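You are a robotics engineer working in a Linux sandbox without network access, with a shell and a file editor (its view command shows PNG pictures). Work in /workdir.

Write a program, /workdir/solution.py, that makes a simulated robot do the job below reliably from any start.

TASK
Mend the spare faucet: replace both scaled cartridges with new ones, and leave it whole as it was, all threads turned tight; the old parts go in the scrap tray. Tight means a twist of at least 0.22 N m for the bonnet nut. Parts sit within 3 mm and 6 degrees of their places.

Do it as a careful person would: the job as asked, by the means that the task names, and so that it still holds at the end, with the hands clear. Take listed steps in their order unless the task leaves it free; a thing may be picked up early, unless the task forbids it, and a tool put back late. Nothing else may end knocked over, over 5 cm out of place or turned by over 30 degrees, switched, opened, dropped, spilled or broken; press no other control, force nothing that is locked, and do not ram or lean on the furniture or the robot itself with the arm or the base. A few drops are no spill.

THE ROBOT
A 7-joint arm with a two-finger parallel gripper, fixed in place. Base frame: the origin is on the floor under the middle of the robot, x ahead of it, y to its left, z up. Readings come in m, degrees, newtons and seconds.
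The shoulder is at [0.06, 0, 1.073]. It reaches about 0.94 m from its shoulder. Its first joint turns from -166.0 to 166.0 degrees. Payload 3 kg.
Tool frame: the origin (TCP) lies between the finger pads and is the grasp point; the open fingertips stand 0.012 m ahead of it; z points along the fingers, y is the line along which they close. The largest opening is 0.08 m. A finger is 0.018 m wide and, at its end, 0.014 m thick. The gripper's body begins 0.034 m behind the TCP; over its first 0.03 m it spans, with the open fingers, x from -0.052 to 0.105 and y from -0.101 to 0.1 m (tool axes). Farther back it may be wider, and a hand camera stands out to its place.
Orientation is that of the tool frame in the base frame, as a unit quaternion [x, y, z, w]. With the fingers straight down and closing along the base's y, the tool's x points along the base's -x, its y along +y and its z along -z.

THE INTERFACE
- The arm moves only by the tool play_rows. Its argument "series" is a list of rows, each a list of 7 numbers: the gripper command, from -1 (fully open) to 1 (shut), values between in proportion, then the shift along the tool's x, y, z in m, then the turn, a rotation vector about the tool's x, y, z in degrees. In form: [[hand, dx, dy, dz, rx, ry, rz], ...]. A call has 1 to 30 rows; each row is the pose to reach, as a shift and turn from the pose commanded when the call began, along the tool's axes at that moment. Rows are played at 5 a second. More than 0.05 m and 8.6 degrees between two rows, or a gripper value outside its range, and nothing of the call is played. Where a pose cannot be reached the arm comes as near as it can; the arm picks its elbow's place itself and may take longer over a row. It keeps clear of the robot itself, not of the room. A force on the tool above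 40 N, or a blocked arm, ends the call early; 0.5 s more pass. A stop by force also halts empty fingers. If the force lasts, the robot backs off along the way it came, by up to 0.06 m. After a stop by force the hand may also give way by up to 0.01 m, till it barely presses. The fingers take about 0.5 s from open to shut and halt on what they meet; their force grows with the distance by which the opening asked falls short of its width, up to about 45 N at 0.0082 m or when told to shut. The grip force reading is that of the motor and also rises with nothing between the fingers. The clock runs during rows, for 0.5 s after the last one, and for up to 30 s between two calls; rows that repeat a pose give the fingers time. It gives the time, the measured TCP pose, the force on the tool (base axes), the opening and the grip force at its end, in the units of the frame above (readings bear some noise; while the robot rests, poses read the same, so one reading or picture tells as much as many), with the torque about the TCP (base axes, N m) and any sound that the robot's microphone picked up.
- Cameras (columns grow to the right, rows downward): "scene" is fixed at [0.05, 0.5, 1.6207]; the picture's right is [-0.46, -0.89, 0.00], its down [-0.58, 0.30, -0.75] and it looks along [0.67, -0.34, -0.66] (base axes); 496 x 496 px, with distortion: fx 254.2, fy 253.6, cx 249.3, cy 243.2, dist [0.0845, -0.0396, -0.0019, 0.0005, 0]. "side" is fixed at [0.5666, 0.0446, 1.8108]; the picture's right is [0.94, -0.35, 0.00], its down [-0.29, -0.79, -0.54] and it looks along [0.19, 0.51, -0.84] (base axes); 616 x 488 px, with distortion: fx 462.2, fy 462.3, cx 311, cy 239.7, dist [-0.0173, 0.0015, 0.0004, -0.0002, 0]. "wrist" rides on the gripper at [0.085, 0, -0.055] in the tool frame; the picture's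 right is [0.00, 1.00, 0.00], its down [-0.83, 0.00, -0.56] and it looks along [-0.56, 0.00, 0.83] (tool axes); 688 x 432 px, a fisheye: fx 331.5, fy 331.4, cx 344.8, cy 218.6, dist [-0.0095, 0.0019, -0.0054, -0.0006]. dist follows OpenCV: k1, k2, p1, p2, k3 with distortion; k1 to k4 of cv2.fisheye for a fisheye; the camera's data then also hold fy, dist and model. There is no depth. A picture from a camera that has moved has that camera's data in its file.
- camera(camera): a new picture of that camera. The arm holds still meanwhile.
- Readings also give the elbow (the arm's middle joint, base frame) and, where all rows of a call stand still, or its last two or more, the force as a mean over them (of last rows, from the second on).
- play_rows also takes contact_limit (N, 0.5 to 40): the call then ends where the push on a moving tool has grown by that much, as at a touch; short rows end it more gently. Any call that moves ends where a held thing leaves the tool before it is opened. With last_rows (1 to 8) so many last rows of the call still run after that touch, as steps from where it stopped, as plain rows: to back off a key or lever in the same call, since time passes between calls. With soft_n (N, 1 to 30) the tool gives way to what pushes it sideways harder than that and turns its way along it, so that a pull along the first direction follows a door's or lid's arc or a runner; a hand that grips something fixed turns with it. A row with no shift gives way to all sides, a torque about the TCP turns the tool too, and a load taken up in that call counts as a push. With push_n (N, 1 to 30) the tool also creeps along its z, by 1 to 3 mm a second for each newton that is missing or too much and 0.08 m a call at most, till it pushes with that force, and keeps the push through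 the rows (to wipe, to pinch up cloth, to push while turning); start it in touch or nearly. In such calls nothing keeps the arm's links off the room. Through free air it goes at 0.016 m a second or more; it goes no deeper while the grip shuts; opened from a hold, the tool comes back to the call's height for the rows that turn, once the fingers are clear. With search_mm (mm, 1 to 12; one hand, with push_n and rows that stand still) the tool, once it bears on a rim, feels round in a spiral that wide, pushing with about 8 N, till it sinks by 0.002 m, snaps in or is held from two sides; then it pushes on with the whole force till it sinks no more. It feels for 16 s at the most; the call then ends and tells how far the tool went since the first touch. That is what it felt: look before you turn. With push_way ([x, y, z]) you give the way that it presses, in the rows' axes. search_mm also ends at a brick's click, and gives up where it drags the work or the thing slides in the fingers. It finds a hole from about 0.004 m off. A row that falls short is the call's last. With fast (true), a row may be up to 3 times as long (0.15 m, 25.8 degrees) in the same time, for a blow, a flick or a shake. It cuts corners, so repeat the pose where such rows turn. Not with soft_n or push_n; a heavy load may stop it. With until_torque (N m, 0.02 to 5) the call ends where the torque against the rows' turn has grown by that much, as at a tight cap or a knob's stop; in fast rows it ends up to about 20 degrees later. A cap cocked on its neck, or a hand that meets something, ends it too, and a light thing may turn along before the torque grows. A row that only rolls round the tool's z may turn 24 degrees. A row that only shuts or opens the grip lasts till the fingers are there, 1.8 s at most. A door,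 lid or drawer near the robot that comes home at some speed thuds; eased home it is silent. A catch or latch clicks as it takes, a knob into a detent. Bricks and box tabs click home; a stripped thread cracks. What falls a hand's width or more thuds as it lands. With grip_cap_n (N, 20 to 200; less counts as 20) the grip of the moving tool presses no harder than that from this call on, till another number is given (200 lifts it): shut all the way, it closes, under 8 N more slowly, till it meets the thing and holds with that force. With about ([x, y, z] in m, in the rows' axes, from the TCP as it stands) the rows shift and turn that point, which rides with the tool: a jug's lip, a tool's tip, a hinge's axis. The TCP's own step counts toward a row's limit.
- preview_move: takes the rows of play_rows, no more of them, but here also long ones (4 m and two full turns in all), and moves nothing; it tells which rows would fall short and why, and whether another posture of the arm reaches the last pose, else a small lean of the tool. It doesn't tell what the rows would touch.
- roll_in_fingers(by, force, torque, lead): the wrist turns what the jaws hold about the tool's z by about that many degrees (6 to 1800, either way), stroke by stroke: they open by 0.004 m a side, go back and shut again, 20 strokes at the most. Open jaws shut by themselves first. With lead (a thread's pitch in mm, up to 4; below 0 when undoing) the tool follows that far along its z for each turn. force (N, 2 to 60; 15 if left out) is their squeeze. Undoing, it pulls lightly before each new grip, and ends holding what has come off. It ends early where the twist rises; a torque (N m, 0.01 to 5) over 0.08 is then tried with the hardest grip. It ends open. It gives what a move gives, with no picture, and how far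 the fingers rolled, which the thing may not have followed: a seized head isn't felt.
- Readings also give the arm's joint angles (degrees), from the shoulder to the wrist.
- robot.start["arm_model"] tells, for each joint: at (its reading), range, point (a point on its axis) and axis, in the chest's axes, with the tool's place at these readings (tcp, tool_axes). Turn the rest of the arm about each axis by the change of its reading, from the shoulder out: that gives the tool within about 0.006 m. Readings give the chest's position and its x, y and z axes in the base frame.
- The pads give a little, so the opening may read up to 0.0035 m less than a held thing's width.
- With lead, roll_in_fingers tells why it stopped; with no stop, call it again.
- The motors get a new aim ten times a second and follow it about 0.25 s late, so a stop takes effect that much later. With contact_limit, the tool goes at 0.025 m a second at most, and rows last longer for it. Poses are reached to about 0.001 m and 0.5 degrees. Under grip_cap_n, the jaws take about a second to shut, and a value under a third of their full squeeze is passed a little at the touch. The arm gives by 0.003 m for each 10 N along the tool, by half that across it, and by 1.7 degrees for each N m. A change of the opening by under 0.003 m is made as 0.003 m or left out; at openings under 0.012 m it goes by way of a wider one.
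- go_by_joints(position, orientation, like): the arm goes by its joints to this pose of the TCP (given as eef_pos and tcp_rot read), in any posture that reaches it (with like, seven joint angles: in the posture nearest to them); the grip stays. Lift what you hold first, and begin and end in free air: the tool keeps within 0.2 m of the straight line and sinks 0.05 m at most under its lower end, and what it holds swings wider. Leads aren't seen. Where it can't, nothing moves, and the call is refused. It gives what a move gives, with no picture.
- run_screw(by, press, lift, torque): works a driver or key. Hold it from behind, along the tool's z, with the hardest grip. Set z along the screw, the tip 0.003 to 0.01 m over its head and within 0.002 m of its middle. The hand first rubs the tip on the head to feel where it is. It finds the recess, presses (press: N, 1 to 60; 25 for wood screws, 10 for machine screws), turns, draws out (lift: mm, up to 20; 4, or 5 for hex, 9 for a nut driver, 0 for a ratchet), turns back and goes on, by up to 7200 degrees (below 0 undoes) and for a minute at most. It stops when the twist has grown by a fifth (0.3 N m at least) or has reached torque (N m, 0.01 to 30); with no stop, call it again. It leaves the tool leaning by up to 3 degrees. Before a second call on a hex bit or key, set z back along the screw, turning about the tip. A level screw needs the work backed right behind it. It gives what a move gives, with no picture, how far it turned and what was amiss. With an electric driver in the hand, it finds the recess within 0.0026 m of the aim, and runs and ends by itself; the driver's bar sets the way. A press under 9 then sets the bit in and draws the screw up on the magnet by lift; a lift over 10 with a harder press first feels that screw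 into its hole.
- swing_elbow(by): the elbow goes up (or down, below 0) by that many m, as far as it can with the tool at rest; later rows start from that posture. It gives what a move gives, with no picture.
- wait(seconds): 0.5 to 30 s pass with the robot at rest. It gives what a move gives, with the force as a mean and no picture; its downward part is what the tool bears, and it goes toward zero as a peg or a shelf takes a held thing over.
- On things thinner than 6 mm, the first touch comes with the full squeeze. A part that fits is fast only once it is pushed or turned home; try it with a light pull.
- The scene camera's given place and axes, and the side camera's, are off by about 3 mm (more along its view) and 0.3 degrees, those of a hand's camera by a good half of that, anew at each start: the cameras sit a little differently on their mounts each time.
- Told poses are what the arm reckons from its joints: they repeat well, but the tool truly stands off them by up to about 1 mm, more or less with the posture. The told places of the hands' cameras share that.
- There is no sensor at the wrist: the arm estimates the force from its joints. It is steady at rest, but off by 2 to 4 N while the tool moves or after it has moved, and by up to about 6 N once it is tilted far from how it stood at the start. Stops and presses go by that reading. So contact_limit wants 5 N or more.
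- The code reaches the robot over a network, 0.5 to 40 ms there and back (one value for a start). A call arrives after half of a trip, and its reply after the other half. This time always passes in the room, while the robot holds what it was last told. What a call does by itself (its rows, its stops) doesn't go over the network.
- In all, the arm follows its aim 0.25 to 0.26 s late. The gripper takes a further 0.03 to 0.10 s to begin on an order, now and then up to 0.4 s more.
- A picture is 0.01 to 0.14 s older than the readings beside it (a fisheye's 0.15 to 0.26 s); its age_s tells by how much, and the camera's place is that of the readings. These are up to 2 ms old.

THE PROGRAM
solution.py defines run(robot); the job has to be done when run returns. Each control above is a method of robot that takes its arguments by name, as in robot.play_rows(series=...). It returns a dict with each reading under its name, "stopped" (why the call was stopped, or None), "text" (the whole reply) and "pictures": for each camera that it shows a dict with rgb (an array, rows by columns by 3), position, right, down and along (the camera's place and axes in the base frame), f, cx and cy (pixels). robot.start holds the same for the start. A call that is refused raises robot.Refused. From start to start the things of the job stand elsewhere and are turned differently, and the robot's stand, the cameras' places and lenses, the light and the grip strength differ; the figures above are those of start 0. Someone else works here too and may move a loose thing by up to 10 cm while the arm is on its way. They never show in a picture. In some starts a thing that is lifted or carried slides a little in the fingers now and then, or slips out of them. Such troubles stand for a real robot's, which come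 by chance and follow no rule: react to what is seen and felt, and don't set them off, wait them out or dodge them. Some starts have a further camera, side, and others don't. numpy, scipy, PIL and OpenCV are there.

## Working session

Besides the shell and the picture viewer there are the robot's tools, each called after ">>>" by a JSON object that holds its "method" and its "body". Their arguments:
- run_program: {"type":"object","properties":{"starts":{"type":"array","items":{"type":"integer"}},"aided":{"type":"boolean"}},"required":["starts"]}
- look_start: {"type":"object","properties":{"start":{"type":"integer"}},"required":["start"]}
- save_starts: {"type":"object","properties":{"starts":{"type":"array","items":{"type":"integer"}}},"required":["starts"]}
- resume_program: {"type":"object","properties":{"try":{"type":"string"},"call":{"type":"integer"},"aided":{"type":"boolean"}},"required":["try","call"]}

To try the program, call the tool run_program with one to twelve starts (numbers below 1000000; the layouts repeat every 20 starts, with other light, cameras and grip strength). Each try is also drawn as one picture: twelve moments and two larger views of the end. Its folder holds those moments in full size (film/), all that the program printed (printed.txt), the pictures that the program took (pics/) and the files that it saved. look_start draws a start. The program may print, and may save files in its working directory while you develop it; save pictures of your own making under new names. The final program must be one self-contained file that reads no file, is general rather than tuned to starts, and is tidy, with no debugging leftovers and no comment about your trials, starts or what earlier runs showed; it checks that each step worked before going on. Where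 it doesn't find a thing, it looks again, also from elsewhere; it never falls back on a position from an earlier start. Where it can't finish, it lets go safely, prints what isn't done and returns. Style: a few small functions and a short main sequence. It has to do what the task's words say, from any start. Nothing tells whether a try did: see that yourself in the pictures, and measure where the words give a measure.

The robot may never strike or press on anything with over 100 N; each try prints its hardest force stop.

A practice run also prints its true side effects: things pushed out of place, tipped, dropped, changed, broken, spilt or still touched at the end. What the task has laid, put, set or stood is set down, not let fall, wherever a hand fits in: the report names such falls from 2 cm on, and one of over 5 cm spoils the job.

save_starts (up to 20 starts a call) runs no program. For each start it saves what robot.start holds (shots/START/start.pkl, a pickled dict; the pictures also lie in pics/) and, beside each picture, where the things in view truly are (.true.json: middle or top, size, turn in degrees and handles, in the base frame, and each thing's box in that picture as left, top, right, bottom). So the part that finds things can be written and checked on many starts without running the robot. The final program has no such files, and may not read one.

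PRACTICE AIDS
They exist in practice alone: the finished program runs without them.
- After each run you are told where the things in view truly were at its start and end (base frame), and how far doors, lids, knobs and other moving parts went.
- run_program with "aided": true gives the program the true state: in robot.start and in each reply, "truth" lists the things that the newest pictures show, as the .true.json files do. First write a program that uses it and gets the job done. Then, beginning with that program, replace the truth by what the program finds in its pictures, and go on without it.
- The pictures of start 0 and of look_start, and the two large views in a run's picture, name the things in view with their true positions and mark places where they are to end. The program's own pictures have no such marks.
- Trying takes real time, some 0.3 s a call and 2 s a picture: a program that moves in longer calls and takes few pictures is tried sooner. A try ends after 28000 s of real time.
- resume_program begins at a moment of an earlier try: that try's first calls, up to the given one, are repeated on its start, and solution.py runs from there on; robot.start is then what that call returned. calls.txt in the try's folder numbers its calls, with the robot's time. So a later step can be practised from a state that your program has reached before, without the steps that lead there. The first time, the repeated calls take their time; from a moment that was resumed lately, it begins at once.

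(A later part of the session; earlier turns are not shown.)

```bash
cd /workdir && cat src/f_bench.py
```

```text
# ------------------------------------------------------ room for the hand

NO_ROOM, SCANT, TIGHT, FAIR, GOOD, AMPLE = range(6)
MARGINS = (0.002, 0.002, 0.006, 0.011, 0.018)
ROOM_WORTH = np.array([-99, -4, 0, 1.8, 2.6, 2.8])
HOVER = 0.028
LEANS = range(-30, 70, 5)
GAPE = 0.013            # how much wider than a part the fingers open
CAMERA = np.array([0.085, 0.0, -0.055])


def box(x, y, z):
    """Points on the faces of a box, given in mm."""
    points = grid(*[np.linspace(low, high, int(np.ceil((high - low) / step)) + 1)
                    for (low, high), step in zip((x, y, z), (9, 9, 20))])
    return MM * points[((points == points.min(0)) | (points == points.max(0))).any(1)]


def ball(radius, count):
    """Points on the lower half of a ball."""
    down, turn = np.arange(0.5, count) / count, 2.4 * np.arange(count)
    out = np.sqrt(1 - down ** 2)
    return radius * np.c_[out * np.cos(turn), out * np.sin(turn), -down]


HAND = np.vstack([box((-22, 22), (-102, 102), (-54, -34)), box((-32, 32), (-102, 102), (-90, -62)),
                  box((-54, -20), (-25, 25), (-100, -40)), box((68, 108), (-18, 18), (-88, -46)),
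                  box((32, 68), (-12, 12), (-88, -64)), *[ball(0.055, 60) * [1, 1, -1] - z * UP for z in (0.14, 0.18, 0.22, 0.27)]])
# Balls that fill the forearm: how far back from the wrist, how far out to its left, and their radius.
FOREARM_BALLS = ((0, 0, 0.065), (0.06, 0, 0.065), (0.12, 0, 0.065), (0.18, 0, 0.065),
                 (0, 0.075, 0.065), (0.07, 0.08, 0.05), (0.13, 0.06, 0.055))


FINGER = np.vstack([box((-10, 10), (0, 14), (-8, 12)), box((-10, 10), (0, 26), (-34, -16))])


def lowest_grip(lean):
    """The height at which leaning fingers just keep off the counter."""
    return 0.0035 + FINGERTIP * np.cos(np.radians(lean)) + 0.01 * np.abs(np.sin(np.radians(lean)))


def hand_points(poses, opening, load=np.zeros((0, 3))):
    """Points on the fingers, their load, the hand, the wrist and the forearm, for many poses."""
    finger = FINGER + [0, opening / 2, 0]
    axes = hand_axes(poses[:, 3], poses[:, 4])
    hand = poses[:, None, :3] + np.vstack([HAND, load, finger, finger * [1, -1, 1]]) @ np.swapaxes(axes, 1, 2)
    joint, back = wrist(poses)
    left = unit(np.cross(axes[..., 2], back))
    arm = [(joint + far * back + out * left)[:, None] + ball(radius, 50) for far, out, radius in FOREARM_BALLS]
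    return np.concatenate([hand, *arm], 1)


@dataclass(eq=False)
class Part:
    """A part at rest: standing (tilt 0), lying (90) or upside down (180)."""
    shape: Shape
    foot: np.ndarray        # the place that it rests on
    heading: float = 0.0
    tilt: float = 0.0
    yaw: float = None       # of the hand that last held it there
    turned: float = 0.0     # since the start
    missed: tuple = ()      # yaws of the hand at which taking it went wrong
    pieces: tuple = ()      # into which it has come apart
    astray: bool = False    # it is not where the hand left it

    @property
    def pose(self):
        return np.r_[self.foot, self.heading, self.tilt]

    @property
    def middle(self):
        return self.foot + self.shape.rise(self.tilt) * UP

    @property
    def bar(self):
        half = pointing(self.heading, self.tilt) * self.shape.length / 2
        return self.middle - half, self.middle + half, self.shape.radius, 2 * self.middle[2] - self.foot[2]

    @property
    def usual_yaw(self):
        return bearing(self.foot) if self.yaw is None else self.yaw

    def askew(self, yaw):
        """The angle between a lying part and the pads of a hand at this yaw."""
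        return (self.tilt == 90) * ((self.heading - yaw + 90) % 180 - 90)

    def opening(self, yaw):
        """How wide a hand at this yaw opens for it."""
        turn = np.radians(abs(self.askew(yaw)))
        lying = np.sin(turn) * self.shape.length + np.cos(turn) * 2 * self.shape.radius
        return min(GAPE + (lying if self.tilt == 90 else self.shape.width * MM), 0.08)

    def grips(self, leans):
        """The poses in which the hand could take it, in sets that share their opening, and how far off centre they are."""
        shape = self.shape
        if self.tilt != 90:
            poses = grid(*(self.foot + shape.grip * MM * UP)[:, None], self.usual_yaw + span(300, 5), leans)
            yield poses, np.zeros(len(poses))
            return
        for turn in (0, 20, 90) if shape.slender else (0, 20, 45, 70, 90):
            yaws = self.heading + np.unique(span(540, 180)[:, None] + [turn, -turn])
            alongs, aheads = ([23, -14, -26], [0]) if shape.slender and turn < 90 else ([0], span(5, 5))
            along, ahead, aside, up, yaw, lean = grid(alongs, aheads, span(4, 4), [0, 7], yaws, leans[::2]).T[..., None]
            shifts = along * pointing(self.heading, 90) + ahead * pointing(yaw[:, 0], 90) + aside * pointing(yaw[:, 0] + 90, 90)
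            shifts = MM * shifts + np.maximum(shape.radius + up * MM, lowest_grip(lean)) * UP
            yield np.c_[self.foot + shifts, yaw, lean], (np.abs(ahead) / 5 + np.abs(aside) + up)[:, 0] * MM


class Hold:
    """How a part sits in the fingers: its middle in the tool's axes, and the hand's lean at which it is upright."""

    def __init__(self, part, hand, width=0.0):
        self.part, self.shape, self.opening, self.width = part, part.shape, part.opening(hand[3]), width
        self.slid, self.doubtful = 0.0, False
        self.middle = (part.middle - hand[:3]) @ hand_axes(*hand[3:]) * [1, 0, 1]
        self.swivel = part.askew(hand[3]) * (abs(part.askew(hand[3])) > 30)     # less than that, the pads square it
        ahead = part.tilt == 90 and np.cos(np.radians(part.heading - hand[3] - self.swivel)) > 0
        self.lean = hand[4] + (-90 if ahead else part.tilt)

    def points(self):
        """Points on the part's two ends, in the tool's axes."""
        end, half = ball(self.shape.radius, 30) * [1, 1, 0], self.shape.length / 2 * UP
        swivel = Rotation.from_euler("z", self.swivel, degrees=True)
        return self.middle + swivel.apply(np.vstack([end - half, end + half]) @ hand_axes(0, self.lean))

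    def over(self, spots):
        """The hand's poses that have the part resting on spots, each a place with the hand's yaw and lean."""
        reach = self.shape.rise(spots[..., 4:] - self.lean) * UP - hand_axes(spots[..., 3], spots[..., 4]) @ self.middle
        return spots + upright(reach)

    def setting(self):
        """The most upright tilt in which the part can be left, the hand's lean for it, and how far it then tips."""
        shape, tilts = self.shape, np.array([0, 90, -90, 180])
        exact = (self.lean + tilts + 180) % 360 - 180
        grip = shape.length / 2 - (hand_axes(0, self.lean) @ self.middle)[2]
        leans = np.clip(exact, -31, [66 if grip > 0.04 else 45, 45, 45, 45])
        topples = np.abs(tilts % 180 - np.degrees(np.arctan2(2 * shape.radius, shape.length)))
        risk = (np.abs(leans - exact) - np.clip(topples - 15, 6, 36)).clip(0) + 90 * (tilts % 180 == 0) * bool(self.swivel)
        risk += (lowest_grip(leans) - self.over(np.c_[np.zeros((4, 4)), leans])[:, 2]).clip(0) / MM
        best = np.argmin(np.abs(tilts) + 1000 * risk)
        return tilts[best], leans[best], (leans - exact)[best]

    def correct(self, view, hand):
        """Take note if the picture shows that the part has slid down or swung in the fingers."""
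        def middles(slips):
            return hand_axes(hand[3], hand[4] - slips[:, 2]) @ self.middle + slips[:, :2] @ hand_axes(hand[3]).T[1:]

        def score(slips):
            tilts = hand[4] - self.lean - slips[:, 2:]
            feet = hand[:3] + middles(slips) - self.shape.rise(tilts) * UP
            return edge_match(self.shape, [view], np.c_[feet, np.full(len(feet), hand[3]), tilts])
        if self.swivel or abs(unit(self.middle - CAMERA) @ hand_axes(0, self.lean)[2]) > 0.83:
            return      # it shows end-on, behind the pads
        slips = grid([0.0], np.arange(-0.003, 0.016, 0.001), span(21, 3))
        slip, match = climb(score, slips[(score(slips) - np.abs(slips) @ [0, 8, 0.008]).argmax()], [0.0005, 0.0005, 1], 2)
        say('hang', self.shape.name, slip * [1000, 1000, 1], match)
        slip *= np.array([0, slip[1] > 0.0022, abs(slip[2]) > 5]) * (match > 0.3)
        if slip.any(): say('SLID')  # DBG
        self.middle = middles(slip[None])[0] @ hand_axes(*hand[3:])
        self.lean, self.slid = self.lean + slip[2], self.slid + slip[1]
        self.doubtful |= slip[2] != 0 or self.slid > 0.0045


class Bench:
    """What stands on the counter, and where."""

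    def __init__(self, feet, stations, views):
        """Chart the counter from the knobs' feet and the pictures taken at some stations."""
        self.floor, self.stations = feet[0, 2] - KNOB.seat * MM, stations
        self.pictures = [view.picture for view in views]
        self.parts = [Part(shape, np.r_[foot[:2], self.floor + shape.seat * MM])
                      for foot, trim in zip(feet, TRIMS) for shape in (BOSS, OLD, NUT, trim)]
        self.valves = [part for part in self.parts if part.shape is BOSS]
        away = depth_inside(relief(self.bars(self.parts)) == 0)
        self.around = (away < 0.3) & (np.linalg.norm(PLACES - SHOULDER[:2], axis=2) < 0.96)
        self.bare = bare_chart(views, self.floor, (away > 0.005) & (away < 0.05))
        found = self.standing_spares(views)
        for _ in self.valves:
            pose, match = self.best_of(found)
            say('spare', pose, match)
            if match < 0.15:
                raise Trouble("a new cartridge is not to be seen")
            self.parts.append(Part(NEW, pose[:3]))
        points = surface_points(views[:HIGH])
        tall = points[(points[:, 2] > self.floor + 0.09) & (np.abs(away[cells(points)] - 0.18) < 0.15)]
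        self.panel = Panel(tall, views[:HIGH], self.valves[0].foot, self.floor)
        self.clutter = np.inf
        self.chart(views, points)

    def chart(self, views, points):
        """Chart the tray, and the heights of all that is no part of the job."""
        self.tray = tray_chart(views[:HIGH], self.floor)
        away = depth_inside(relief(self.bars(self.parts)) == 0)
        clutter = self.floor + clutter_chart(points[self.panel.distance(points) > 0.02], self.floor) * (away > 0.012)
        clutter = np.where(away < 0.035, np.minimum(self.clutter, clutter), clutter)    # stereo smears a part's edges
        glass = search(partial(edge_match, GLASS_FOOT, views[:HIGH]), self.places(NEW, self.around & self.bare, 0))
        self.clutter = np.maximum(clutter, relief([Part(GLASS_BOWL, pose[:3]).bar for pose, match in glass if match > 0.5]))

    def places(self, shape, area, rise):
        """Upright poses, 5 mm apart, on the cells of an area where the faucet and the parts leave room for a shape."""
        taken = (relief([part.bar for part in self.parts]) > 0) | (relief(self.bars([])) > self.floor + rise + 0.004)
        room = depth_inside(~taken) > shape.kernel.radius - 0.004
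        places = PLACES[::2, ::2][(area & room)[::2, ::2]]
        return upright(np.c_[places, np.full(len(places), self.floor + rise)])

    def best_of(self, found):
        """The best of some finds, leaving out those where another part already is."""
        def vacant(pose):
            return all(np.linalg.norm((part.foot - pose[:3])[:2]) > 0.014 or self.fitted(part) for part in self.parts)
        return max([item for item in found if vacant(item[0])], key=lambda item: item[1], default=(None, 0))

    def standing_spares(self, views):
        """Where new cartridges may stand, on the counter or in their holder, as (pose, match)."""
        options = (NEW, self.places(NEW, self.around, 0)), (IN_HOLDER, self.places(NEW, self.around, HOLDER_FLOOR))
        return [found for look, poses in options
                for found in search(partial(edge_match, look, views), poses, tint_match(look, views, poses))]

    def strays(self, shape, views, earlier):
        """Where a shape shows, at rest in any way, that the earlier pictures do not have there; as (pose, match)."""
        def score(poses, soft=False):
            return edge_match(shape, views, poses, soft) - edge_match(shape, earlier, poses, soft).clip(0)
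        places = [self.places(shape, self.around & ~self.bare, rise) for rise in (0.012, BOARD_TOP, DECK_TOP)]
        places = np.vstack([self.places(shape, self.around, 0), *places])
        places = likeliest(places, novelty(shape.kernel, views, earlier, places), 0.5, 8000 if shape in (NUT, OLD, NEW) else 1500)
        if shape in (NUT, OLD, NEW):
            places = likeliest(places, tint_match(shape.kernel, views, places), 0.4, 1500)
        rests = [(0, 0)] + [(0, 180), *[(heading, 90) for heading in range(0, 360, 15)]] * (shape not in TRIMS)
        poses = np.vstack([places + [0, 0, 0, *rest] for rest in rests])
        return search(score, poses, novelty(shape, views, earlier, poses), 0.003)

    def whereabouts(self, part, views, earlier, valve):
        """The pose and match of a missing part: where it was, on the valve, or anywhere else."""
        shape = part.shape
        seats = np.r_[valve.foot[:2], self.floor + shape.seat * MM, 0, 0] + np.outer(np.arange(0, 0.025, 0.002), RISE)
        found = search(partial(edge_match, shape, views), seats, play=0.001)
        found += [fit(self.look_of(part), views, part.pose, 0.004)] * (len(self.stack(part.foot)) == 0)
        found += self.strays(shape, views, earlier)
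        found += self.standing_spares(views) if shape is NEW else []
        if shape in TRIMS:
            found = [(pose, match) for pose, match in found if tint_match(shape, views, pose[None]) > 0.5]
        say('found', shape.name, *[np.r_[pose, match] for pose, match in sorted(found, key=lambda item: -item[1])[:4]])
        return self.best_of(found)

    def shows_tray(self, view, spot):
        """Whether a picture shows the tray's floor around a spot."""
        around = self.tray & (np.linalg.norm(PLACES - spot[:2], axis=2) < 0.025)
        say('tray', has_tint(level_view(view, spot[2])[around][:, 1:], PALE_ORANGE).mean())
        return has_tint(level_view(view, spot[2])[around][:, 1:], PALE_ORANGE).mean() > 0.5

    def look_of(self, part):
        raised = abs(part.foot[2] - self.floor - HOLDER_FLOOR) < 0.001
        return IN_HOLDER if part.shape is NEW and raised and not part.tilt else part.shape

    def stack(self, place):
        """The parts at one place, from the bottom up."""
        return [part for part in self.parts if np.linalg.norm((part.foot - place)[:2]) < 0.006]

    def fitted(self, part):
        return not part.tilt and any(other in self.valves for other in self.stack(part.foot))

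    def spares(self):
        """The new cartridges that are not fitted yet."""
        return [part for part in self.parts if part.shape is NEW and not self.fitted(part)]

    @property
    def back(self):
        """The level direction away from the spout's end."""
        return np.cross(unit(self.valves[1].foot - self.valves[0].foot), UP)

    def bars(self, parts):
        """The faucet's board, deck and spout, and the given parts."""
        def slab(length, width, top):
            rows = middle + np.outer(np.linspace(0.008 - width, width - 0.008, 8), back)
            return [(row - (length - 0.008) * along, row + (length - 0.008) * along, 0.008, self.floor + top) for row in rows]
        middle, back, along = np.mean([valve.foot for valve in self.valves], 0), self.back, np.cross(UP, self.back)
        return [*slab(0.125, 0.055, BOARD_TOP), *slab(0.102, 0.028, DECK_TOP), (middle, middle, 0.02, self.floor + 0.075),
                (middle, middle - 0.105 * back, 0.013, self.floor + 0.118), *[part.bar for part in parts]]

    def heights(self, parts):
        return np.maximum(self.clutter, relief(self.bars(parts)))

    def apart_from(self, place):
        return [part for part in self.parts if part not in self.stack(place)]

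    def room(self, poses, opening, parts):
        """The hand's room at each pose among the given parts; scant if it is there only without the chart's blur."""
        heights, trimmed = self.heights(parts), np.maximum(cv2.erode(self.clutter, disc(0.007)), relief(self.bars(parts)))
        charts = [trimmed, *[cv2.dilate(heights, disc(margin)) + 0.003 for margin in MARGINS[1:]]]
        room = np.zeros(len(poses), int)
        tried = np.flatnonzero(reachable(poses))
        for some in np.array_split(tried, len(tried) // 200 + 1):
            points = hand_points(poses[some], opening)
            i, j = cells(points)
            aside = self.panel.distance(points).min(1)
            room[some] = sum((points[..., 2] > chart[i, j]).all(1) & (aside > margin + 0.003)
                             for chart, margin in zip(charts, MARGINS))
        return room

    def porch(self, poses, opening):
        """The poses, shifted out from under the instruction board."""
        return np.c_[poses[:, :3] + self.panel.sidestep(hand_points(poses, opening)), poses[:, 3:]]

    def access(self, poses, opening, parts):
        """The least room at each pose and on the way out from it."""
        room = self.room(poses, opening, parts)
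        some = np.flatnonzero(room)
        raised = poses[some] + 0.04 * RISE
        room[some] = np.min([room[some], *[self.room(p, opening, parts) for p in (raised, self.porch(raised, opening))]], 0)
        return room

    def hidden(self, part, poses):
        """Whether something keeps the wrist camera from seeing a part, from just above each pose."""
        eyes = np.c_[poses[:, :2], np.full(len(poses), part.bar[3] + HOVER)] + hand_axes(poses[:, 3], poses[:, 4]) @ CAMERA
        sight = np.linspace(eyes, part.middle, 15)
        return (sight[..., 2] < self.heights(self.apart_from(part.foot))[cells(sight)]).any(0)

    def grip_for(self, part, leans=LEANS, among=None):
        """The pose in which the hand takes a part best, and the room that it has."""
        sets, offsets = zip(*part.grips(leans[1:] if part.tilt else leans))
        room = np.concatenate([self.access(some, part.opening(some[0, 3]), among or self.apart_from(part.foot)) for some in sets])
        roomy = room >= min(room.max(), SCANT)
        poses, offsets, room = np.vstack(sets)[roomy], np.concatenate(offsets)[roomy], room[roomy]
        change, lean = np.abs(poses[:, 3:] - [part.usual_yaw, 0]).T
        merit = ROOM_WORTH[room] - change / 200 - 2 * self.hidden(part, poses)
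        merit -= 2 * sum(np.abs(poses[:, 3] - yaw) < 30 for yaw in part.missed)
        if part.tilt and room.any():
            tilt, later, tip = np.abs([Hold(part, pose).setting() for pose in poses]).T
            merit -= tilt / 25 + tip / 30 + (lean + later) / np.where(tilt < part.tilt, 100, 35)
            merit -= np.abs(part.askew(poses[:, 3])) / 60 + 120 * offsets
        else:
            merit -= lean / 40 + (3 if part.shape is NUT else 0.6) * (lean > 0) + 0.5 * (change > 0) * (part.yaw is not None)
        return poses[merit.argmax()], room[merit.argmax()]

    def in_the_way(self, part):
        """The loose part, if any, that should be set aside to give the hand room at another."""
        others, room = self.apart_from(part.foot), self.grip_for(part)[1]
        loose = [other for other in others if not (room >= TIGHT or self.fitted(other) or other.astray or other.shape is OLD)]
        gains = [min(self.grip_for(part, among=[*{*others} - {other}])[1], self.grip_for(other)[1]) for other in loose]
        return [loose[np.argmax(gains)]] if max(gains, default=0) > room else []

    def spares_to_take(self, valve):
        """The spare to fit at a bare valve, preceded by the other if that has to be set aside first."""
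        spares = sorted(self.spares(), key=lambda part: np.linalg.norm(part.foot - valve.foot))
        if len(spares) == 1:
            return spares
        fixed = [part for part in self.parts if part not in spares]
        later = [*self.valves, Part(TRIM, valve.foot)]
        plans = []
        for first, second in (spares, spares[::-1]):
            now = min(self.grip_for(first)[1], GOOD)
            plans += [(min(now, self.grip_for(second, among=later)[1]), [first]),
                      (min(now, self.grip_for(second, among=fixed)[1]) - 0.9, [first, second])]
        return max(plans, key=lambda plan: plan[0])[1]

    def stroke_for(self, valve):
        """The lowest yaw and the angle of the widest stroke in which the hand keeps clear at a valve's nut."""
        at = np.r_[valve[:2], self.floor + (NUT.seat + NUT.grip) * MM]
        yaws = bearing(at) + np.arange(-90, 186, 3)
        room = self.room(grid(*at[:, None], yaws, [0]), NUT.width * MM + GAPE, self.apart_from(valve))
        for angle in range(84, 20, -3):
            least = np.lib.stride_tricks.sliding_window_view(room, angle // 3 + 1).min(1)
            if least.max() >= (FAIR if angle > 40 else TIGHT):
                return yaws[least.argmax()], angle
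        raise Trouble("the hand has no room to turn the nut")

    def free(self):
        """The bare counter around the faucet; farther off, a wall or the floor can look the same."""
        things = cv2.erode(self.clutter, disc(0.005)) > self.floor + 0.012
        near = depth_inside(relief(self.bars([])) == 0) < 0.19
        return self.bare & near & ~things & ~self.tray & (relief(self.bars(self.parts)) == 0)

    def needed(self, places, shape):
        """Whether a part at each place would be in the way of the arm when it takes a spare or a stray part."""
        needed = np.zeros(len(places), bool)
        for spare in {*self.spares(), *[part for part in self.parts if part.astray]}:
            pose, _ = self.grip_for(spare, among=[part for part in self.apart_from(spare.foot) if part.shape in (BOSS, *TRIMS)])
            points = hand_points(pose[None], spare.opening(pose[3]))[0]
            low = points[points[:, 2] < self.floor + max(shape.length + 0.02, 0.07)]
            needed |= cKDTree(low[:, :2]).query(places)[0] < shape.radius + 0.02
        return needed

    def ease(self, hold, spots):
        """What the room is worth for setting a part down and for taking it up in a better hold, for spots by place and yaw."""
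        def worth(poses):
            return ROOM_WORTH[self.access(poses.reshape(-1, 5), hold.opening, self.parts)].reshape(poses.shape[:2])
        tilt, lean, _ = hold.setting()
        down = worth(hold.over(spots))
        if not tilt and abs(lean) < 5:
            return down
        rise = max(hold.shape.radius, lowest_grip(40)) if tilt % 180 else hold.shape.grip * MM
        again = spots * [1, 1, 1, 1, 0] + [0, 0, rise, hold.swivel + 180 * (tilt < 0), 0]
        ways = [(-180, -25), (0, 40), (180, -25), (-360, 40), (0, 0), (-180, 0)] if tilt % 180 else [(0, -25 if tilt else 0)]
        up = np.max([worth(again + [0, 0, 0, *way]) - 9 * (tilt and not way[1]) for way in ways], 0)
        return np.clip(up if tilt % 180 else up.max(1, keepdims=True), down - 14, down)

    def spot_for(self, hold, free, near, yaw):
        """A free place for a held part near another, with the yaw and lean of the hand that sets it there."""
        shape, (tilt, lean, tip) = hold.shape, hold.setting()
        size = np.hypot(shape.radius, shape.length / 2 * (tilt % 180 > 0)) + abs(shape.drift(tilt, tip))
        spare = (depth_inside(free) - size)[::3, ::3]
        places, spare = PLACES[::3, ::3][spare > 0.003], spare[spare > 0.003]
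        worth = 110 * np.minimum(spare, 0.02) - 14 * np.linalg.norm(places - near[:2], axis=1) - 2 * self.needed(places, shape)
        turns, best, most = span(270, 15), None, -40
        for first in range(0, len(places), 300):
            picks = np.argsort(-worth)[first:first + 300]
            spots = grid(np.zeros(len(picks)), [0], [near[2]], yaw + turns, [lean]).reshape(len(picks), -1, 5)
            spots[..., :2] = places[picks, None]
            ease = self.ease(hold, spots)
            merit = worth[picks, None] + 0.7 * ease - np.abs(turns) / 150
            if merit.max() > most:
                best, most = spots.reshape(-1, 5)[merit.argmax()], merit.max()
                chosen = ease.ravel()[merit.argmax()]  # DBG
            if ease.max() >= ROOM_WORTH[TIGHT]:
                break
        if best is None:
            raise Trouble(f"there is no free place for the {shape.name}")
        say('spot', shape.name, best, 'room', int(np.searchsorted(ROOM_WORTH, chosen + 0.01)) - 1, 'tilt', tilt)
        return best

    def route(self, start, end, opening, load):
        """A short and low path between two poses on which the hand and its load keep clear."""
        heights = cv2.dilate(self.heights(self.parts), disc(0.008))

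        def hazard(path):
            steps = np.vstack([np.linspace(a, b, 2 + int(np.linalg.norm((b - a) / [0.01, 0.01, 0.01, 5, 5])))
                               for a, b in zip([start, *path], path)])
            points = hand_points(steps, opening, load)
            over, aside = (points[..., 2] - heights[cells(points)]).min(1), self.panel.distance(points).min(1)
            return (0.014 - over).clip(0).sum() + 3 * (0.012 - aside).clip(0).sum() + 0.03 * (~supple(steps)).sum()

        out, back = self.porch(np.array([start, end]), opening)
        inward = np.r_[0.1 * square_to(SHOULDER - (start + end)[:3] / 2, UP), 0, 0]
        turns = [[], [np.r_[out[:3], end[3:]]], [np.r_[back[:3], start[3:]]]]
        turns += [[np.r_[(p + inward)[:3], start[3:]], np.r_[(p + inward)[:3], end[3:]]] for p in (out, back)]
        paths = [(0, [end])]
        for rise in np.arange(0, 0.25, 0.015):
            height = min(start[2], end[2]) + rise
            for vias in turns:
                level = [np.r_[p[:2], max(height, low), p[3:]] for p, low in [(out, start[2]), *[(p, 0) for p in vias], (back, end[2])]]
                paths.append((0.02 + rise + 0.02 * len(vias), [out, *map(within_reach, level), back, end]))
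        best = np.inf, None
        for effort, path in sorted(paths, key=lambda item: item[0]):
            if effort < best[0]:
                best = min(best, (effort + 4 * hazard(path), path), key=lambda item: item[0])
        if hazard(best[1]) > 0.01: say('hazard', hazard(best[1]))  # DBG
        return best[1]
```

```bash
cd /workdir && cat src/h_fitter.py src/i_main.py src/dbg.py src/x_drop.py
```

```text
# ----------------------------------------------------------------- handling

class Fitter:
    """Takes parts, carries them and puts them down or on."""

    def __init__(self, arm, bench):
        self.arm, self.bench, self.hold = arm, bench, None

    @property
    def carrying(self):
        return self.hold is not None and self.hold.part not in self.bench.parts and self.arm.width > 0.004

    def travel(self, pose):
        load, step = (self.hold.points(), 0.015) if self.hold else (np.zeros((0, 3)), 0.03)
        self.arm.move(*self.bench.route(self.arm.pose, within_reach(pose), self.arm.width, load), step=step)

    def hover_height(self, foot):
        return max(part.bar[3] for part in self.bench.stack(foot)) + HOVER

    def locate(self, part, view):
        """Correct the pose of a part and of those stacked with it; tells whether it was about right."""
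        stack = self.bench.stack(part.foot)
        seen = stack[0] if part.shape.slender else part     # a cartridge can lean in its valve
        pose, match = fit(self.bench.look_of(seen), [view], seen.pose, 0.03 if part.shape in TRIMS else 0.015)
        shift = pose - seen.pose
        say('see', seen.shape.name, pose, 'moved', shift[:2] * 1000, 'match', match, terr(part.shape, pose[:3]))
        if match < 0.18:
            raise Trouble(f"the {part.shape.name} is not where it was")
        for other in stack:
            other.foot, other.heading = other.foot + shift[:3], other.heading + shift[3]
        return np.linalg.norm(shift[:2]) < 0.005 and abs(shift[3]) < 6

    def grasp(self, part, yaw=None):
        """Look at a part from close by, and shut the fingers on it."""
        arm, shape = self.arm, part.shape
        SPY.tag = 'grasp ' + shape.name  # DBG
        for _ in range(3):
            pose, room = self.bench.grip_for(part) if yaw is None else (np.r_[part.foot + shape.grip * MM * UP, yaw, 0], TIGHT)
            say('grip', shape.name, pose, room, 'part', part.pose)
            if not room:
                raise Trouble(f"the hand has no room at the {shape.name}")
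            arm.grip(part.opening(pose[3]))
            self.travel(np.r_[pose[:2], self.hover_height(part.foot), pose[3:]])
            before = part.pose
            if self.locate(part, arm.look()):
                break
        pose = pose + part.pose - before
        arm.settle(np.r_[pose[:2], arm.at[2] - 0.008, pose[3:]])
        if not any(arm.sink_to(pose, 8) < 0.0035 for _ in range(2)):
            raise Trouble(f"the fingers did not get down to the {shape.name}")
        arm.grip(0)
        if not min(shape.width * MM, shape.length) - 0.004 < arm.width < part.opening(pose[3]) - 0.007:
            raise Trouble(f"the fingers missed the {shape.name}")
        self.hold, part.yaw = Hold(part, arm.pose, arm.width), pose[3]

    def check_hold(self):
        """See that the part is still in the fingers, and how; gives the picture."""
        if not self.carrying:
            raise Trouble("the part slipped out of the fingers")
        if abs(self.arm.width - self.hold.width) > 0.0025:
            self.hold.width = self.arm.width
            raise Trouble("the part has shifted in the fingers")
        view = self.arm.look()
        say('nominal', self.hold.middle * 1000, self.hold.lean, terr(self.hold.shape, self.arm.at + self.arm.axes @ self.hold.middle - self.hold.shape.length / 2 * UP))
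        self.hold.correct(view, self.arm.pose)
        return view

    def unscrew(self, nut):
        """Undo the nut stroke by stroke, until it follows a light pull."""
        arm = self.arm
        yaw, angle = self.bench.stroke_for(nut.foot)
        say('stroke', yaw, angle)
        self.grasp(nut, yaw)
        SPY.tag = 'unscrew'  # DBG
        for turned in range(angle, 1800, angle):
            arm.roll(-angle, -angle * PITCH, step=7 if turned == angle else 22)
            if turned > THREAD - 80:
                height = arm.at[2]
                arm.roll(0, -0.004)
                if arm.at[2] > height + 0.003:
                    return
                arm.roll(0, 0.004)
            arm.regrip(angle)
        raise Trouble("the nut does not come off")

    def work_loose(self, cartridge):
        """Twist a cartridge to and fro while drawing it up, so that its seals let go before the faucet lifts."""
        arm = self.arm
        yaw, angle = self.bench.stroke_for(cartridge.foot)
        self.grasp(cartridge, yaw)
        SPY.tag = 'loosen'  # DBG
        self.hold.doubtful = cartridge.shape is NEW     # it only comes out again if it went in askew
        clear, half = arm.at[2] + 0.019, min(angle / 2, 22)
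        for _ in range(8):
            turns = np.array([half, 2 * half, half, 0] * 4)
            arm.move(np.r_[arm.at, yaw, 0])
            arm.play([[0, 0, 0, -0.0006 * i, 0, 0, -turn] for i, turn in enumerate(turns, 1)], contact_limit=10)
            if arm.at[2] > clear:
                return
        raise Trouble(f"the {cartridge.shape.name} is stuck")

    def take(self, part):
        """Get a part off its place and draw it straight up, clear of what it sat on."""
        arm, fitted = self.arm, self.bench.fitted(part)
        if fitted and part.shape is NUT:
            self.unscrew(part)
        elif fitted and part.shape.slender:
            self.work_loose(part)
        else:
            self.grasp(part)
        SPY.tag = 'lift ' + part.shape.name  # DBG
        start = arm.pose
        if all(arm.go(arm.pose + pull * RISE, contact_limit=35) or arm.reply["wrist_force"][2] < -10 for pull in (0.012, 0.005)):
            arm.go(arm.pose - 0.017 * RISE, contact_limit=30)
            raise Trouble(f"the {part.shape.name} is stuck")
        self.bench.parts.remove(part)
        self.draw_up(part.foot)
        self.check_hold()

    def draw_up(self, place):
        """Raise the held part straight up, clear of a place and of what stands on it."""
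        pose = self.arm.pose
        top = max([place[2] + 0.018, *[other.bar[3] for other in self.bench.stack(place)]])
        height = self.hold.over(np.r_[pose[:2], top + 0.014, pose[3:]])[2]
        self.arm.move(np.r_[pose[:2], max(height, pose[2]), pose[3:]], step=0.015)

    def lower(self, spot, force, beyond=0.008):
        """Go down until the held part bears, or a little beyond a spot; gives how far it is above the spot."""
        arm, pose = self.arm, self.hold.over(spot)
        lowest = np.r_[pose[:2], max(pose[2] - beyond, self.bench.floor + lowest_grip(pose[4]) - 0.006), pose[3:]]
        arm.settle(np.r_[pose[:2], arm.at[2] - 0.012, pose[3:]])
        for _ in range(3):
            before = arm.at[2]
            arm.sink_to(lowest, force)
            if arm.at[2] < pose[2] + 0.003 or arm.at[2] > before - 0.001 or arm.reply["wrist_force"][2] > force / 2:
                break
        say('gap', (arm.at - pose[:3]) * 1000)
        return arm.at[2] - pose[2]

    def release(self, foot, tilt=0):
        """Let the held part go, and draw the hand up off it."""
        arm, part = self.arm, self.hold.part
        arm.grip(self.hold.opening)
        part.turned += arm.yaw - part.yaw
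        part.foot, part.heading, part.tilt = foot, arm.yaw + self.hold.swivel + 180 * (tilt < 0), abs(tilt)
        self.hold, part.yaw, part.missed, part.astray = None, arm.yaw, (), False
        self.bench.parts.append(part)
        arm.move(np.r_[arm.at[:2], self.hover_height(foot), arm.yaw, arm.lean], step=0.015)

    def set_down(self, free, near):
        """Set the held part on a free place; tries elsewhere unless it bears at the counter's height."""
        hold, gaps = self.hold, []
        SPY.tag = 'set ' + hold.shape.name  # DBG
        for _ in range(4):
            spot = self.bench.spot_for(hold, free, near, self.arm.yaw)
            self.travel(hold.over(spot) + (HOVER + 0.005) * RISE)
            self.check_hold()
            tilt, spot[4], tip = hold.setting()
            gap = self.lower(spot, 5, 0.04)
            slid = any(abs(gap - other) < 0.002 for other in gaps)      # it bears as early in another place
            if self.arm.reply["stopped"] and (gap < 0.006 or slid):
                return self.release(spot[:3] + hold.shape.drift(tilt, tip) * pointing(spot[3], 90), tilt)
            gaps.append(gap)
            self.arm.move(hold.over(spot) + 0.06 * RISE)
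            free = free & (np.linalg.norm(PLACES - spot[:2], axis=2) > 0.025)
        raise Trouble(f"the {hold.shape.name} does not get down to the counter")

    def park(self, valve):
        """Set the held part down near a valve; the nut, which rolls easily, away from the counter's edge."""
        near = np.r_[valve.foot[:2], self.bench.floor] + 0.07 * self.bench.back * (self.hold.shape is NUT)
        self.set_down(self.bench.free(), near)

    def right(self, valve, suits):
        """Set the held part down and take it again, until it is upright at a lean of the hand that suits."""
        part = self.hold.part
        for _ in range(7):
            if not self.hold.doubtful and suits(self.hold.lean):
                return
            self.park(valve)
            self.take(part)
        raise Trouble(f"the {part.shape.name} does not come upright")

    def scrap(self, valve):
        """Stand the held part in the tray, after a look that the tray is still there."""
        bench = self.bench
        self.right(valve, lambda lean: abs(lean) < 17)
        SPY.tag = 'tray'  # DBG
        inside = (depth_inside(bench.tray) > 0.006) & (relief([part.bar for part in bench.parts]) == 0)
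        middle = np.r_[PLACES[bench.tray].mean(0), bench.floor + TRAY_FLOOR]
        spot = bench.spot_for(self.hold, inside, middle, self.arm.yaw)
        self.travel(self.hold.over(spot) + 0.085 * RISE)
        if not bench.shows_tray(self.check_hold(), spot):
            raise Trouble("the scrap tray is not where it was")
        self.set_down(inside, middle)

    def seat_on(self, valve):
        return np.r_[valve.foot[:2], self.bench.floor + self.hold.shape.seat * MM]

    def offer(self, valve, yaw, force, play):
        """Bring the held part over a valve and lower it on, until it is within some play of its seat."""
        arm, hold = self.arm, self.hold
        SPY.tag = 'offer ' + hold.shape.name  # DBG
        for nudge in (0, 0, 0.002, -0.002):
            for _ in range(3):
                self.travel(hold.over(np.r_[valve.foot[:2], self.hover_height(valve.foot), yaw, hold.lean]))
                if self.locate(self.bench.stack(valve.foot)[-1], self.check_hold()):
                    break
            if hold.doubtful:
                raise Trouble(f"the {hold.shape.name} has slid in the fingers")
            spot = np.r_[self.seat_on(valve) + nudge * hand_axes(yaw)[:, 0], yaw, hold.lean]
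            gap = self.lower(spot, force)
            if play < gap < 0.014 and abs(hold.lean) < 2:
                arm.feel_in()
                say('felt', (arm.pose - hold.over(spot))[:3] * 1000)
                gap = arm.at[2] - hold.over(spot)[2] - 0.002    # it may hang a little lower than it seems to
            if gap < play:
                return
            arm.move(np.r_[arm.at[:2], hold.over(spot)[2] + 0.05, arm.yaw, arm.lean])
        raise Trouble(f"the {hold.shape.name} does not go on")

    def push_on(self, valve):
        """Set the held part on a valve, turned as it was at the start, and press it home with the fingertips."""
        def grip(lean):
            return self.bench.grip_for(Part(shape, self.seat_on(valve), yaw=part.yaw - part.turned), [lean])
        arm, part, shape = self.arm, self.hold.part, self.hold.shape
        self.right(valve, lambda lean: abs(lean) < 2 or abs(lean) < 32 and grip(lean)[1] >= FAIR)
        pose, _ = grip(self.hold.lean)
        self.offer(valve, pose[3], 8, 0.0205 if shape is NEW else 0.004)
        SPY.tag = 'push'  # DBG
        if shape is NEW:
            arm.press(arm.at[2] - self.hold.over(np.r_[self.seat_on(valve), pose[3:]])[2], 22)
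        self.release(self.seat_on(valve))
        if shape is SLEEVE:
            return
        if abs(arm.lean) > 2:
            self.travel(np.r_[part.foot[:2], self.hover_height(part.foot), self.bench.grip_for(part, [0])[0][3:]])
        top = part.foot + (shape.length + (-0.0005 if shape is NEW else 0.0022)) * UP
        for force in (25, 29):
            proud = feel_top(arm, top, force) - top[2]
            say('top', shape.name, proud)
            if -0.003 < proud < 0.0015:
                return
        part.foot = part.foot + max(proud, 0) * UP
        raise Trouble(f"the {shape.name} is not home")

    def wind_up(self, idle, last_yaw):
        """Turn on in small steps, past a corner of the nut if the fingers slip; tells whether it bore the full twist."""
        arm, twists = self.arm, [0]
        while len(twists) < 18 and arm.yaw > last_yaw:
            arm.roll(2)
            twists.append(arm.reply["moment"][2] - idle)
            if np.mean(twists[-2:]) > FULL_TWIST or twists[-1] > 1.4 * FULL_TWIST:
                say('wind', idle, np.array(twists[1:]), 'tight')
                arm.roll(-1)
                return True
        say('wind', idle, np.array(twists[1:]))
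        return False

    def screw_on(self, valve):
        """Set the held nut on its thread, run it down and tighten it."""
        arm = self.arm
        self.right(valve, lambda lean: abs(lean) < 2)
        yaw, angle = self.bench.stroke_for(valve.foot)
        self.offer(valve, yaw + angle, 6, 0.0075)
        SPY.tag = 'screw'  # DBG
        turned, tight, idle = 0, False, []
        while not tight and turned < 1800:
            if turned:
                height = self.seat_on(valve)[2] + NUT.grip * MM + max(THREAD - turned, 0) * PITCH
                arm.regrip(arm.yaw - yaw - angle, np.clip(arm.at[2] - height - 0.001, 0, 0.003))
            idle.append(arm.reply["moment"][2])
            start, near = arm.yaw, turned + angle > THREAD - 100
            turn = start - yaw - 8 * near
            stopped = arm.roll(turn, turn * PITCH, step=5 if near else 22, until_torque=0.25 if near else 0.45)
            tight = stopped and self.wind_up(np.median(idle), yaw)
            turned += max(start - arm.yaw, 1)
        say('turned', turned, arm.reply['moment'])
        self.release(self.seat_on(valve))
        if not tight or turned < THREAD - 360:
            raise Trouble("the nut did not run down its thread")

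    # ------------------------------------------------------- after a trouble

    def let_go(self, valve):
        """Get the hand free: park what it carries, or open it and draw it up."""
        arm = self.arm
        if self.carrying:
            self.draw_up(valve.foot if np.linalg.norm((arm.at - valve.foot)[:2]) < 0.03 else np.r_[arm.at[:2], self.bench.floor])
            return self.park(valve)
        self.hold = None
        arm.grip(max(arm.opening, arm.width + GAPE))
        arm.move(arm.pose + 0.04 * RISE, step=0.015)

    def find(self, part, views, earlier, valve):
        """Put a missing part on the chart where the pictures show it; tells whether they do."""
        bench = self.bench
        pose, match = bench.whereabouts(part, views, earlier, valve)
        if match < (0.35 if part.shape in (NUT, *TRIMS) else 0.2):
            return False
        levels = np.r_[bench.floor + np.array([HOLDER_FLOOR, TRAY_FLOOR * bench.tray[cells(pose)], part.shape.seat * MM]), pose[2]]
        plays = [0.002 * (part.shape is NEW and not pose[4]), 0.006, 0.002, 1]
        part.foot = np.r_[pose[:2], levels[(np.abs(levels - pose[2]) < plays).argmax()]]
        part.heading, part.tilt, part.astray = *pose[3:], True
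        bench.parts.append(part)
        return True

    def recover(self, part, valve):
        """Get the hand free, look the bench over again and find the part, or its pieces."""
        arm, bench = self.arm, self.bench
        SPY.tag = 'recover'  # DBG
        toward = np.clip(arm.at - bench.stations[-1, :3], -0.1, 0.1) * [1, 1, 0]
        part.missed += (arm.yaw,) * (part in bench.parts)
        self.let_go(valve)
        missing = part.pieces or [part]
        views = look_from(arm, bench.stations, self.travel)
        earlier = [View(picture, arm.mount) for picture in bench.pictures]
        bench.parts = [other for other in bench.parts if other not in missing]
        if not part.pieces and part.shape in TRIMS and not self.find(part, views, earlier, valve):
            missing = part.pieces = Part(SLEEVE, part.foot), Part(KNOBS[TRIMS.index(part.shape)], part.foot)
        missing = [lost for lost in missing if lost not in bench.parts and not self.find(lost, views, earlier, valve)]
        if missing:
            some = np.flatnonzero(bench.room(bench.stations + upright(toward), 0.08, bench.parts) >= GOOD)
            more = look_from(arm, bench.stations[some] + upright(toward), self.travel)
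            missing = [lost for lost in missing if not self.find(lost, more, [earlier[i] for i in some], valve)]
        if missing:
            raise Trouble(f"the {missing[0].shape.name} is nowhere to be seen")
        bench.chart(views, surface_points(views[:HIGH]))

    def shift(self, part, put, valve):
        """Take a part and put it down or on; after a trouble, find it and try again."""
        for attempt in range(6):
            try:
                if attempt:
                    self.recover(part, valve)
                if part.pieces or part.shape is OLD and self.bench.tray[cells(part.foot)]:
                    break
                for other in self.bench.in_the_way(part) if part.astray else ():
                    self.shift(other, self.park, valve)
                self.take(part)
                return put(valve)
            except Trouble as trouble:
                say('TROUBLE', SPY.tag, trouble)
                print(f"Trouble with the {part.shape.name}: {trouble}.")
        else:
            raise Trouble(f"the {part.shape.name} could not be dealt with")
        for piece in part.pieces:
            self.shift(piece, put, valve)


# ------------------------------------------------------------------ the job

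def mend(fitter, valve):
    """Replace the cartridge of one valve, and put that side together again."""
    _, old, nut, trim = fitter.bench.stack(valve.foot)
    fitter.shift(trim, fitter.park, valve)
    fitter.shift(nut, fitter.park, valve)
    fitter.shift(old, fitter.scrap, valve)
    *in_the_way, new = fitter.bench.spares_to_take(valve)
    for spare in in_the_way:
        fitter.shift(spare, fitter.park, valve)
    fitter.shift(new, fitter.push_on, valve)
    fitter.shift(nut, fitter.screw_on, valve)
    fitter.shift(trim, fitter.push_on, valve)


def stand_clear(arm):
    """Set down whatever the fingers still hold, and draw the hand up."""
    if arm.opening == 0 and arm.width > 0.004:
        arm.go(arm.pose - 0.2 * RISE, contact_limit=6)
        arm.grip(arm.width + GAPE)
    arm.go(arm.pose + 0.06 * RISE, contact_limit=10)


def run(robot):
    arm, undone = Arm(robot), ["cold", "hot"]
    try:
        fitter = Fitter(arm, get_bearings(arm))
        for valve in fitter.bench.valves[::-1]:
            mend(fitter, valve)
            undone.pop()
        print("Both cartridges are replaced.")
    except (Trouble, robot.Refused) as trouble:
        print(f"Not mended: the {' and the '.join(undone)} side, because {trouble}.")
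    stand_clear(arm)


# ---- development harness
import pickle, time as _time, traceback
class Spy:
    def __init__(s, robot):
        s._r = robot; s.start = robot.start; s.Refused = robot.Refused; s.shots = []; s.tag = ''; s.truth = robot.start.get('truth', []); s.n = 0; s.last = robot.start
    def camera(s, camera):
        r = s._r.camera(camera=camera); s.n += 1; s.truth = r.get('truth', [])
        s.shots.append(dict(camera=camera, tag=s.tag, call=s.n, truth=s.truth, at=s.last['eef_pos'], rot=s.last['tcp_rot'], width=s.last['grip_width'], time=s.last['time']))
        return r
    def play_rows(s, **kw):
        r = s._r.play_rows(**kw); s.n += 1; s.last = r
        skip = ('stops so far','time','eef_pos','tcp_rot','wrist_force','moment','grip_width','gripper_force','joint','elbow','chest','mean force')
        extra = ' | '.join(l for l in r['text'].split('\n') if not l.startswith(skip))
        extra = extra.replace("; the commanded pose now lies on the row's line, as far along as the tool got", '').replace('the force on the tool changed by as much as was asked', 'TOUCH')
        ax = Rotation.from_quat(r['tcp_rot']).as_matrix()
        s.log.write(f"{s.n} [{r['time']:.1f}] {s.tag} n={len(kw['series'])} { {k: v for k, v in kw.items() if k != 'series'} or ''} p={r['eef_pos']} yaw={np.degrees(np.arctan2(-ax[0,1], ax[1,1])):.1f} lean={np.degrees(np.arctan2(ax[2,0], -ax[2,2])):.1f} F={r['wrist_force']} Mz={r['moment'][2]} w={r['grip_width']} gf={r['gripper_force']} q4={r['joint angles'][3]} q7={r['joint angles'][6]} {extra}\n")
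        return r
    def __getattr__(s, k):
        return getattr(s._r, k)
SPY = None
def say(*a):
    line = f"#{SPY.n} [{SPY.last['time']:.0f}] " + ' '.join(str(np.round(np.array(x, float), 4).tolist()) if isinstance(x, (np.ndarray, float, np.floating)) else str(x) for x in a)
    SPY.log.write('   ' + line + '\n'); SPY.log.flush()
def true(name):
    return [t for t in SPY.truth if name in t['name'] and 'centre' in t]
def terr(shape, foot):
    key = {'new cartridge': 'brass', 'valve body': 'XX'}.get(shape.name, shape.name)
    if 'and sleeve' in key: key = key[:-11]; foot = foot + 0.045 * UP
    ts = true(key)
    if not ts: return ''
    h = .034 if 'knob' in key else shape.length
    t = min(ts, key=lambda t: np.linalg.norm(np.array(t['centre']) - foot))
    return f"ERR {np.round((foot + h / 2 * UP - t['centre']) * 1000, 1).tolist()} tilt {t.get('tilt')}"
_run = run
def run(robot):
    global SPY
    SPY = Spy(robot); SPY.log = open('log.txt', 'w'); t0 = _time.process_time()
    try: _run(SPY)
    except Exception: print(traceback.format_exc()[-420:]); SPY.log.write(traceback.format_exc())
    SPY.log.close(); pickle.dump(globals().get('KEEP'), open('keep.pkl', 'wb')); pickle.dump(SPY.shots, open('shots.pkl', 'wb')); print('cpu', round(_time.process_time() - t0))


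# ---- practice only: let each part fall once, on one side
class Dropper(Spy):
    def __init__(s, robot):
        Spy.__init__(s, robot)
        s.rng = np.random.default_rng(int(np.asarray(robot.start['pictures']['scene']['rgb']).sum()))
        pick = lambda *a: a[s.rng.integers(len(a))]
        s.pending = DROPS(pick)
    def play_rows(s, **kw):
        rows = kw['series']; tag = next((t for t in s.pending if re.search(t, s.tag)), None)
        if tag and len(kw) == 1 and len(rows) >= 7 and rows[0][0] == 1 and np.linalg.norm(rows[-1][1:3]) > 0.04 and s.last['grip_width'] > 0.004:
            s.pending.remove(tag); k = int(s.rng.integers(2, len(rows) - 1)); g = max(1 - (s.last['grip_width'] + 0.012) / 0.04, -1)
            rows = rows[:k] + [[g, *rows[k][1:]]] * 3 + [[1, *rows[k][1:]]] * 3
            r = dict(Spy.play_rows(s, series=rows)); r['text'] += ' left the tool'; say('DROPPED', tag, r['eef_pos']); return r
        return Spy.play_rows(s, **kw)
import re
DROPS = lambda pick: ['set bonnet', 'offer bonnet']
Spy0, _mend, _shift = Spy, mend, Fitter.shift
def shift_on(self, part, put, valve):
    try: _shift(self, part, put, valve); say('SHIFTED', part.shape.name, put.__name__)
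    except Trouble as t:
        say('GAVE UP', part.shape.name, put.__name__)
        if part.shape is NEW or put.__name__ in ('screw_on', 'push_on'): raise
Fitter.shift = shift_on
def mend(fitter, valve):
    _mend(fitter, valve); fitter.arm.look(); raise Trouble('one side is enough')
def run(robot):
    global SPY
    SPY = Dropper(robot); SPY.log = open('log.txt', 'w'); t0 = _time.process_time()
    try: _run(SPY)
    except Exception: print(traceback.format_exc()[-420:]); SPY.log.write(traceback.format_exc())
    SPY.log.close(); pickle.dump(globals().get('KEEP'), open('keep.pkl', 'wb')); pickle.dump(SPY.shots, open('shots.pkl', 'wb')); print('cpu', round(_time.process_time() - t0))
```

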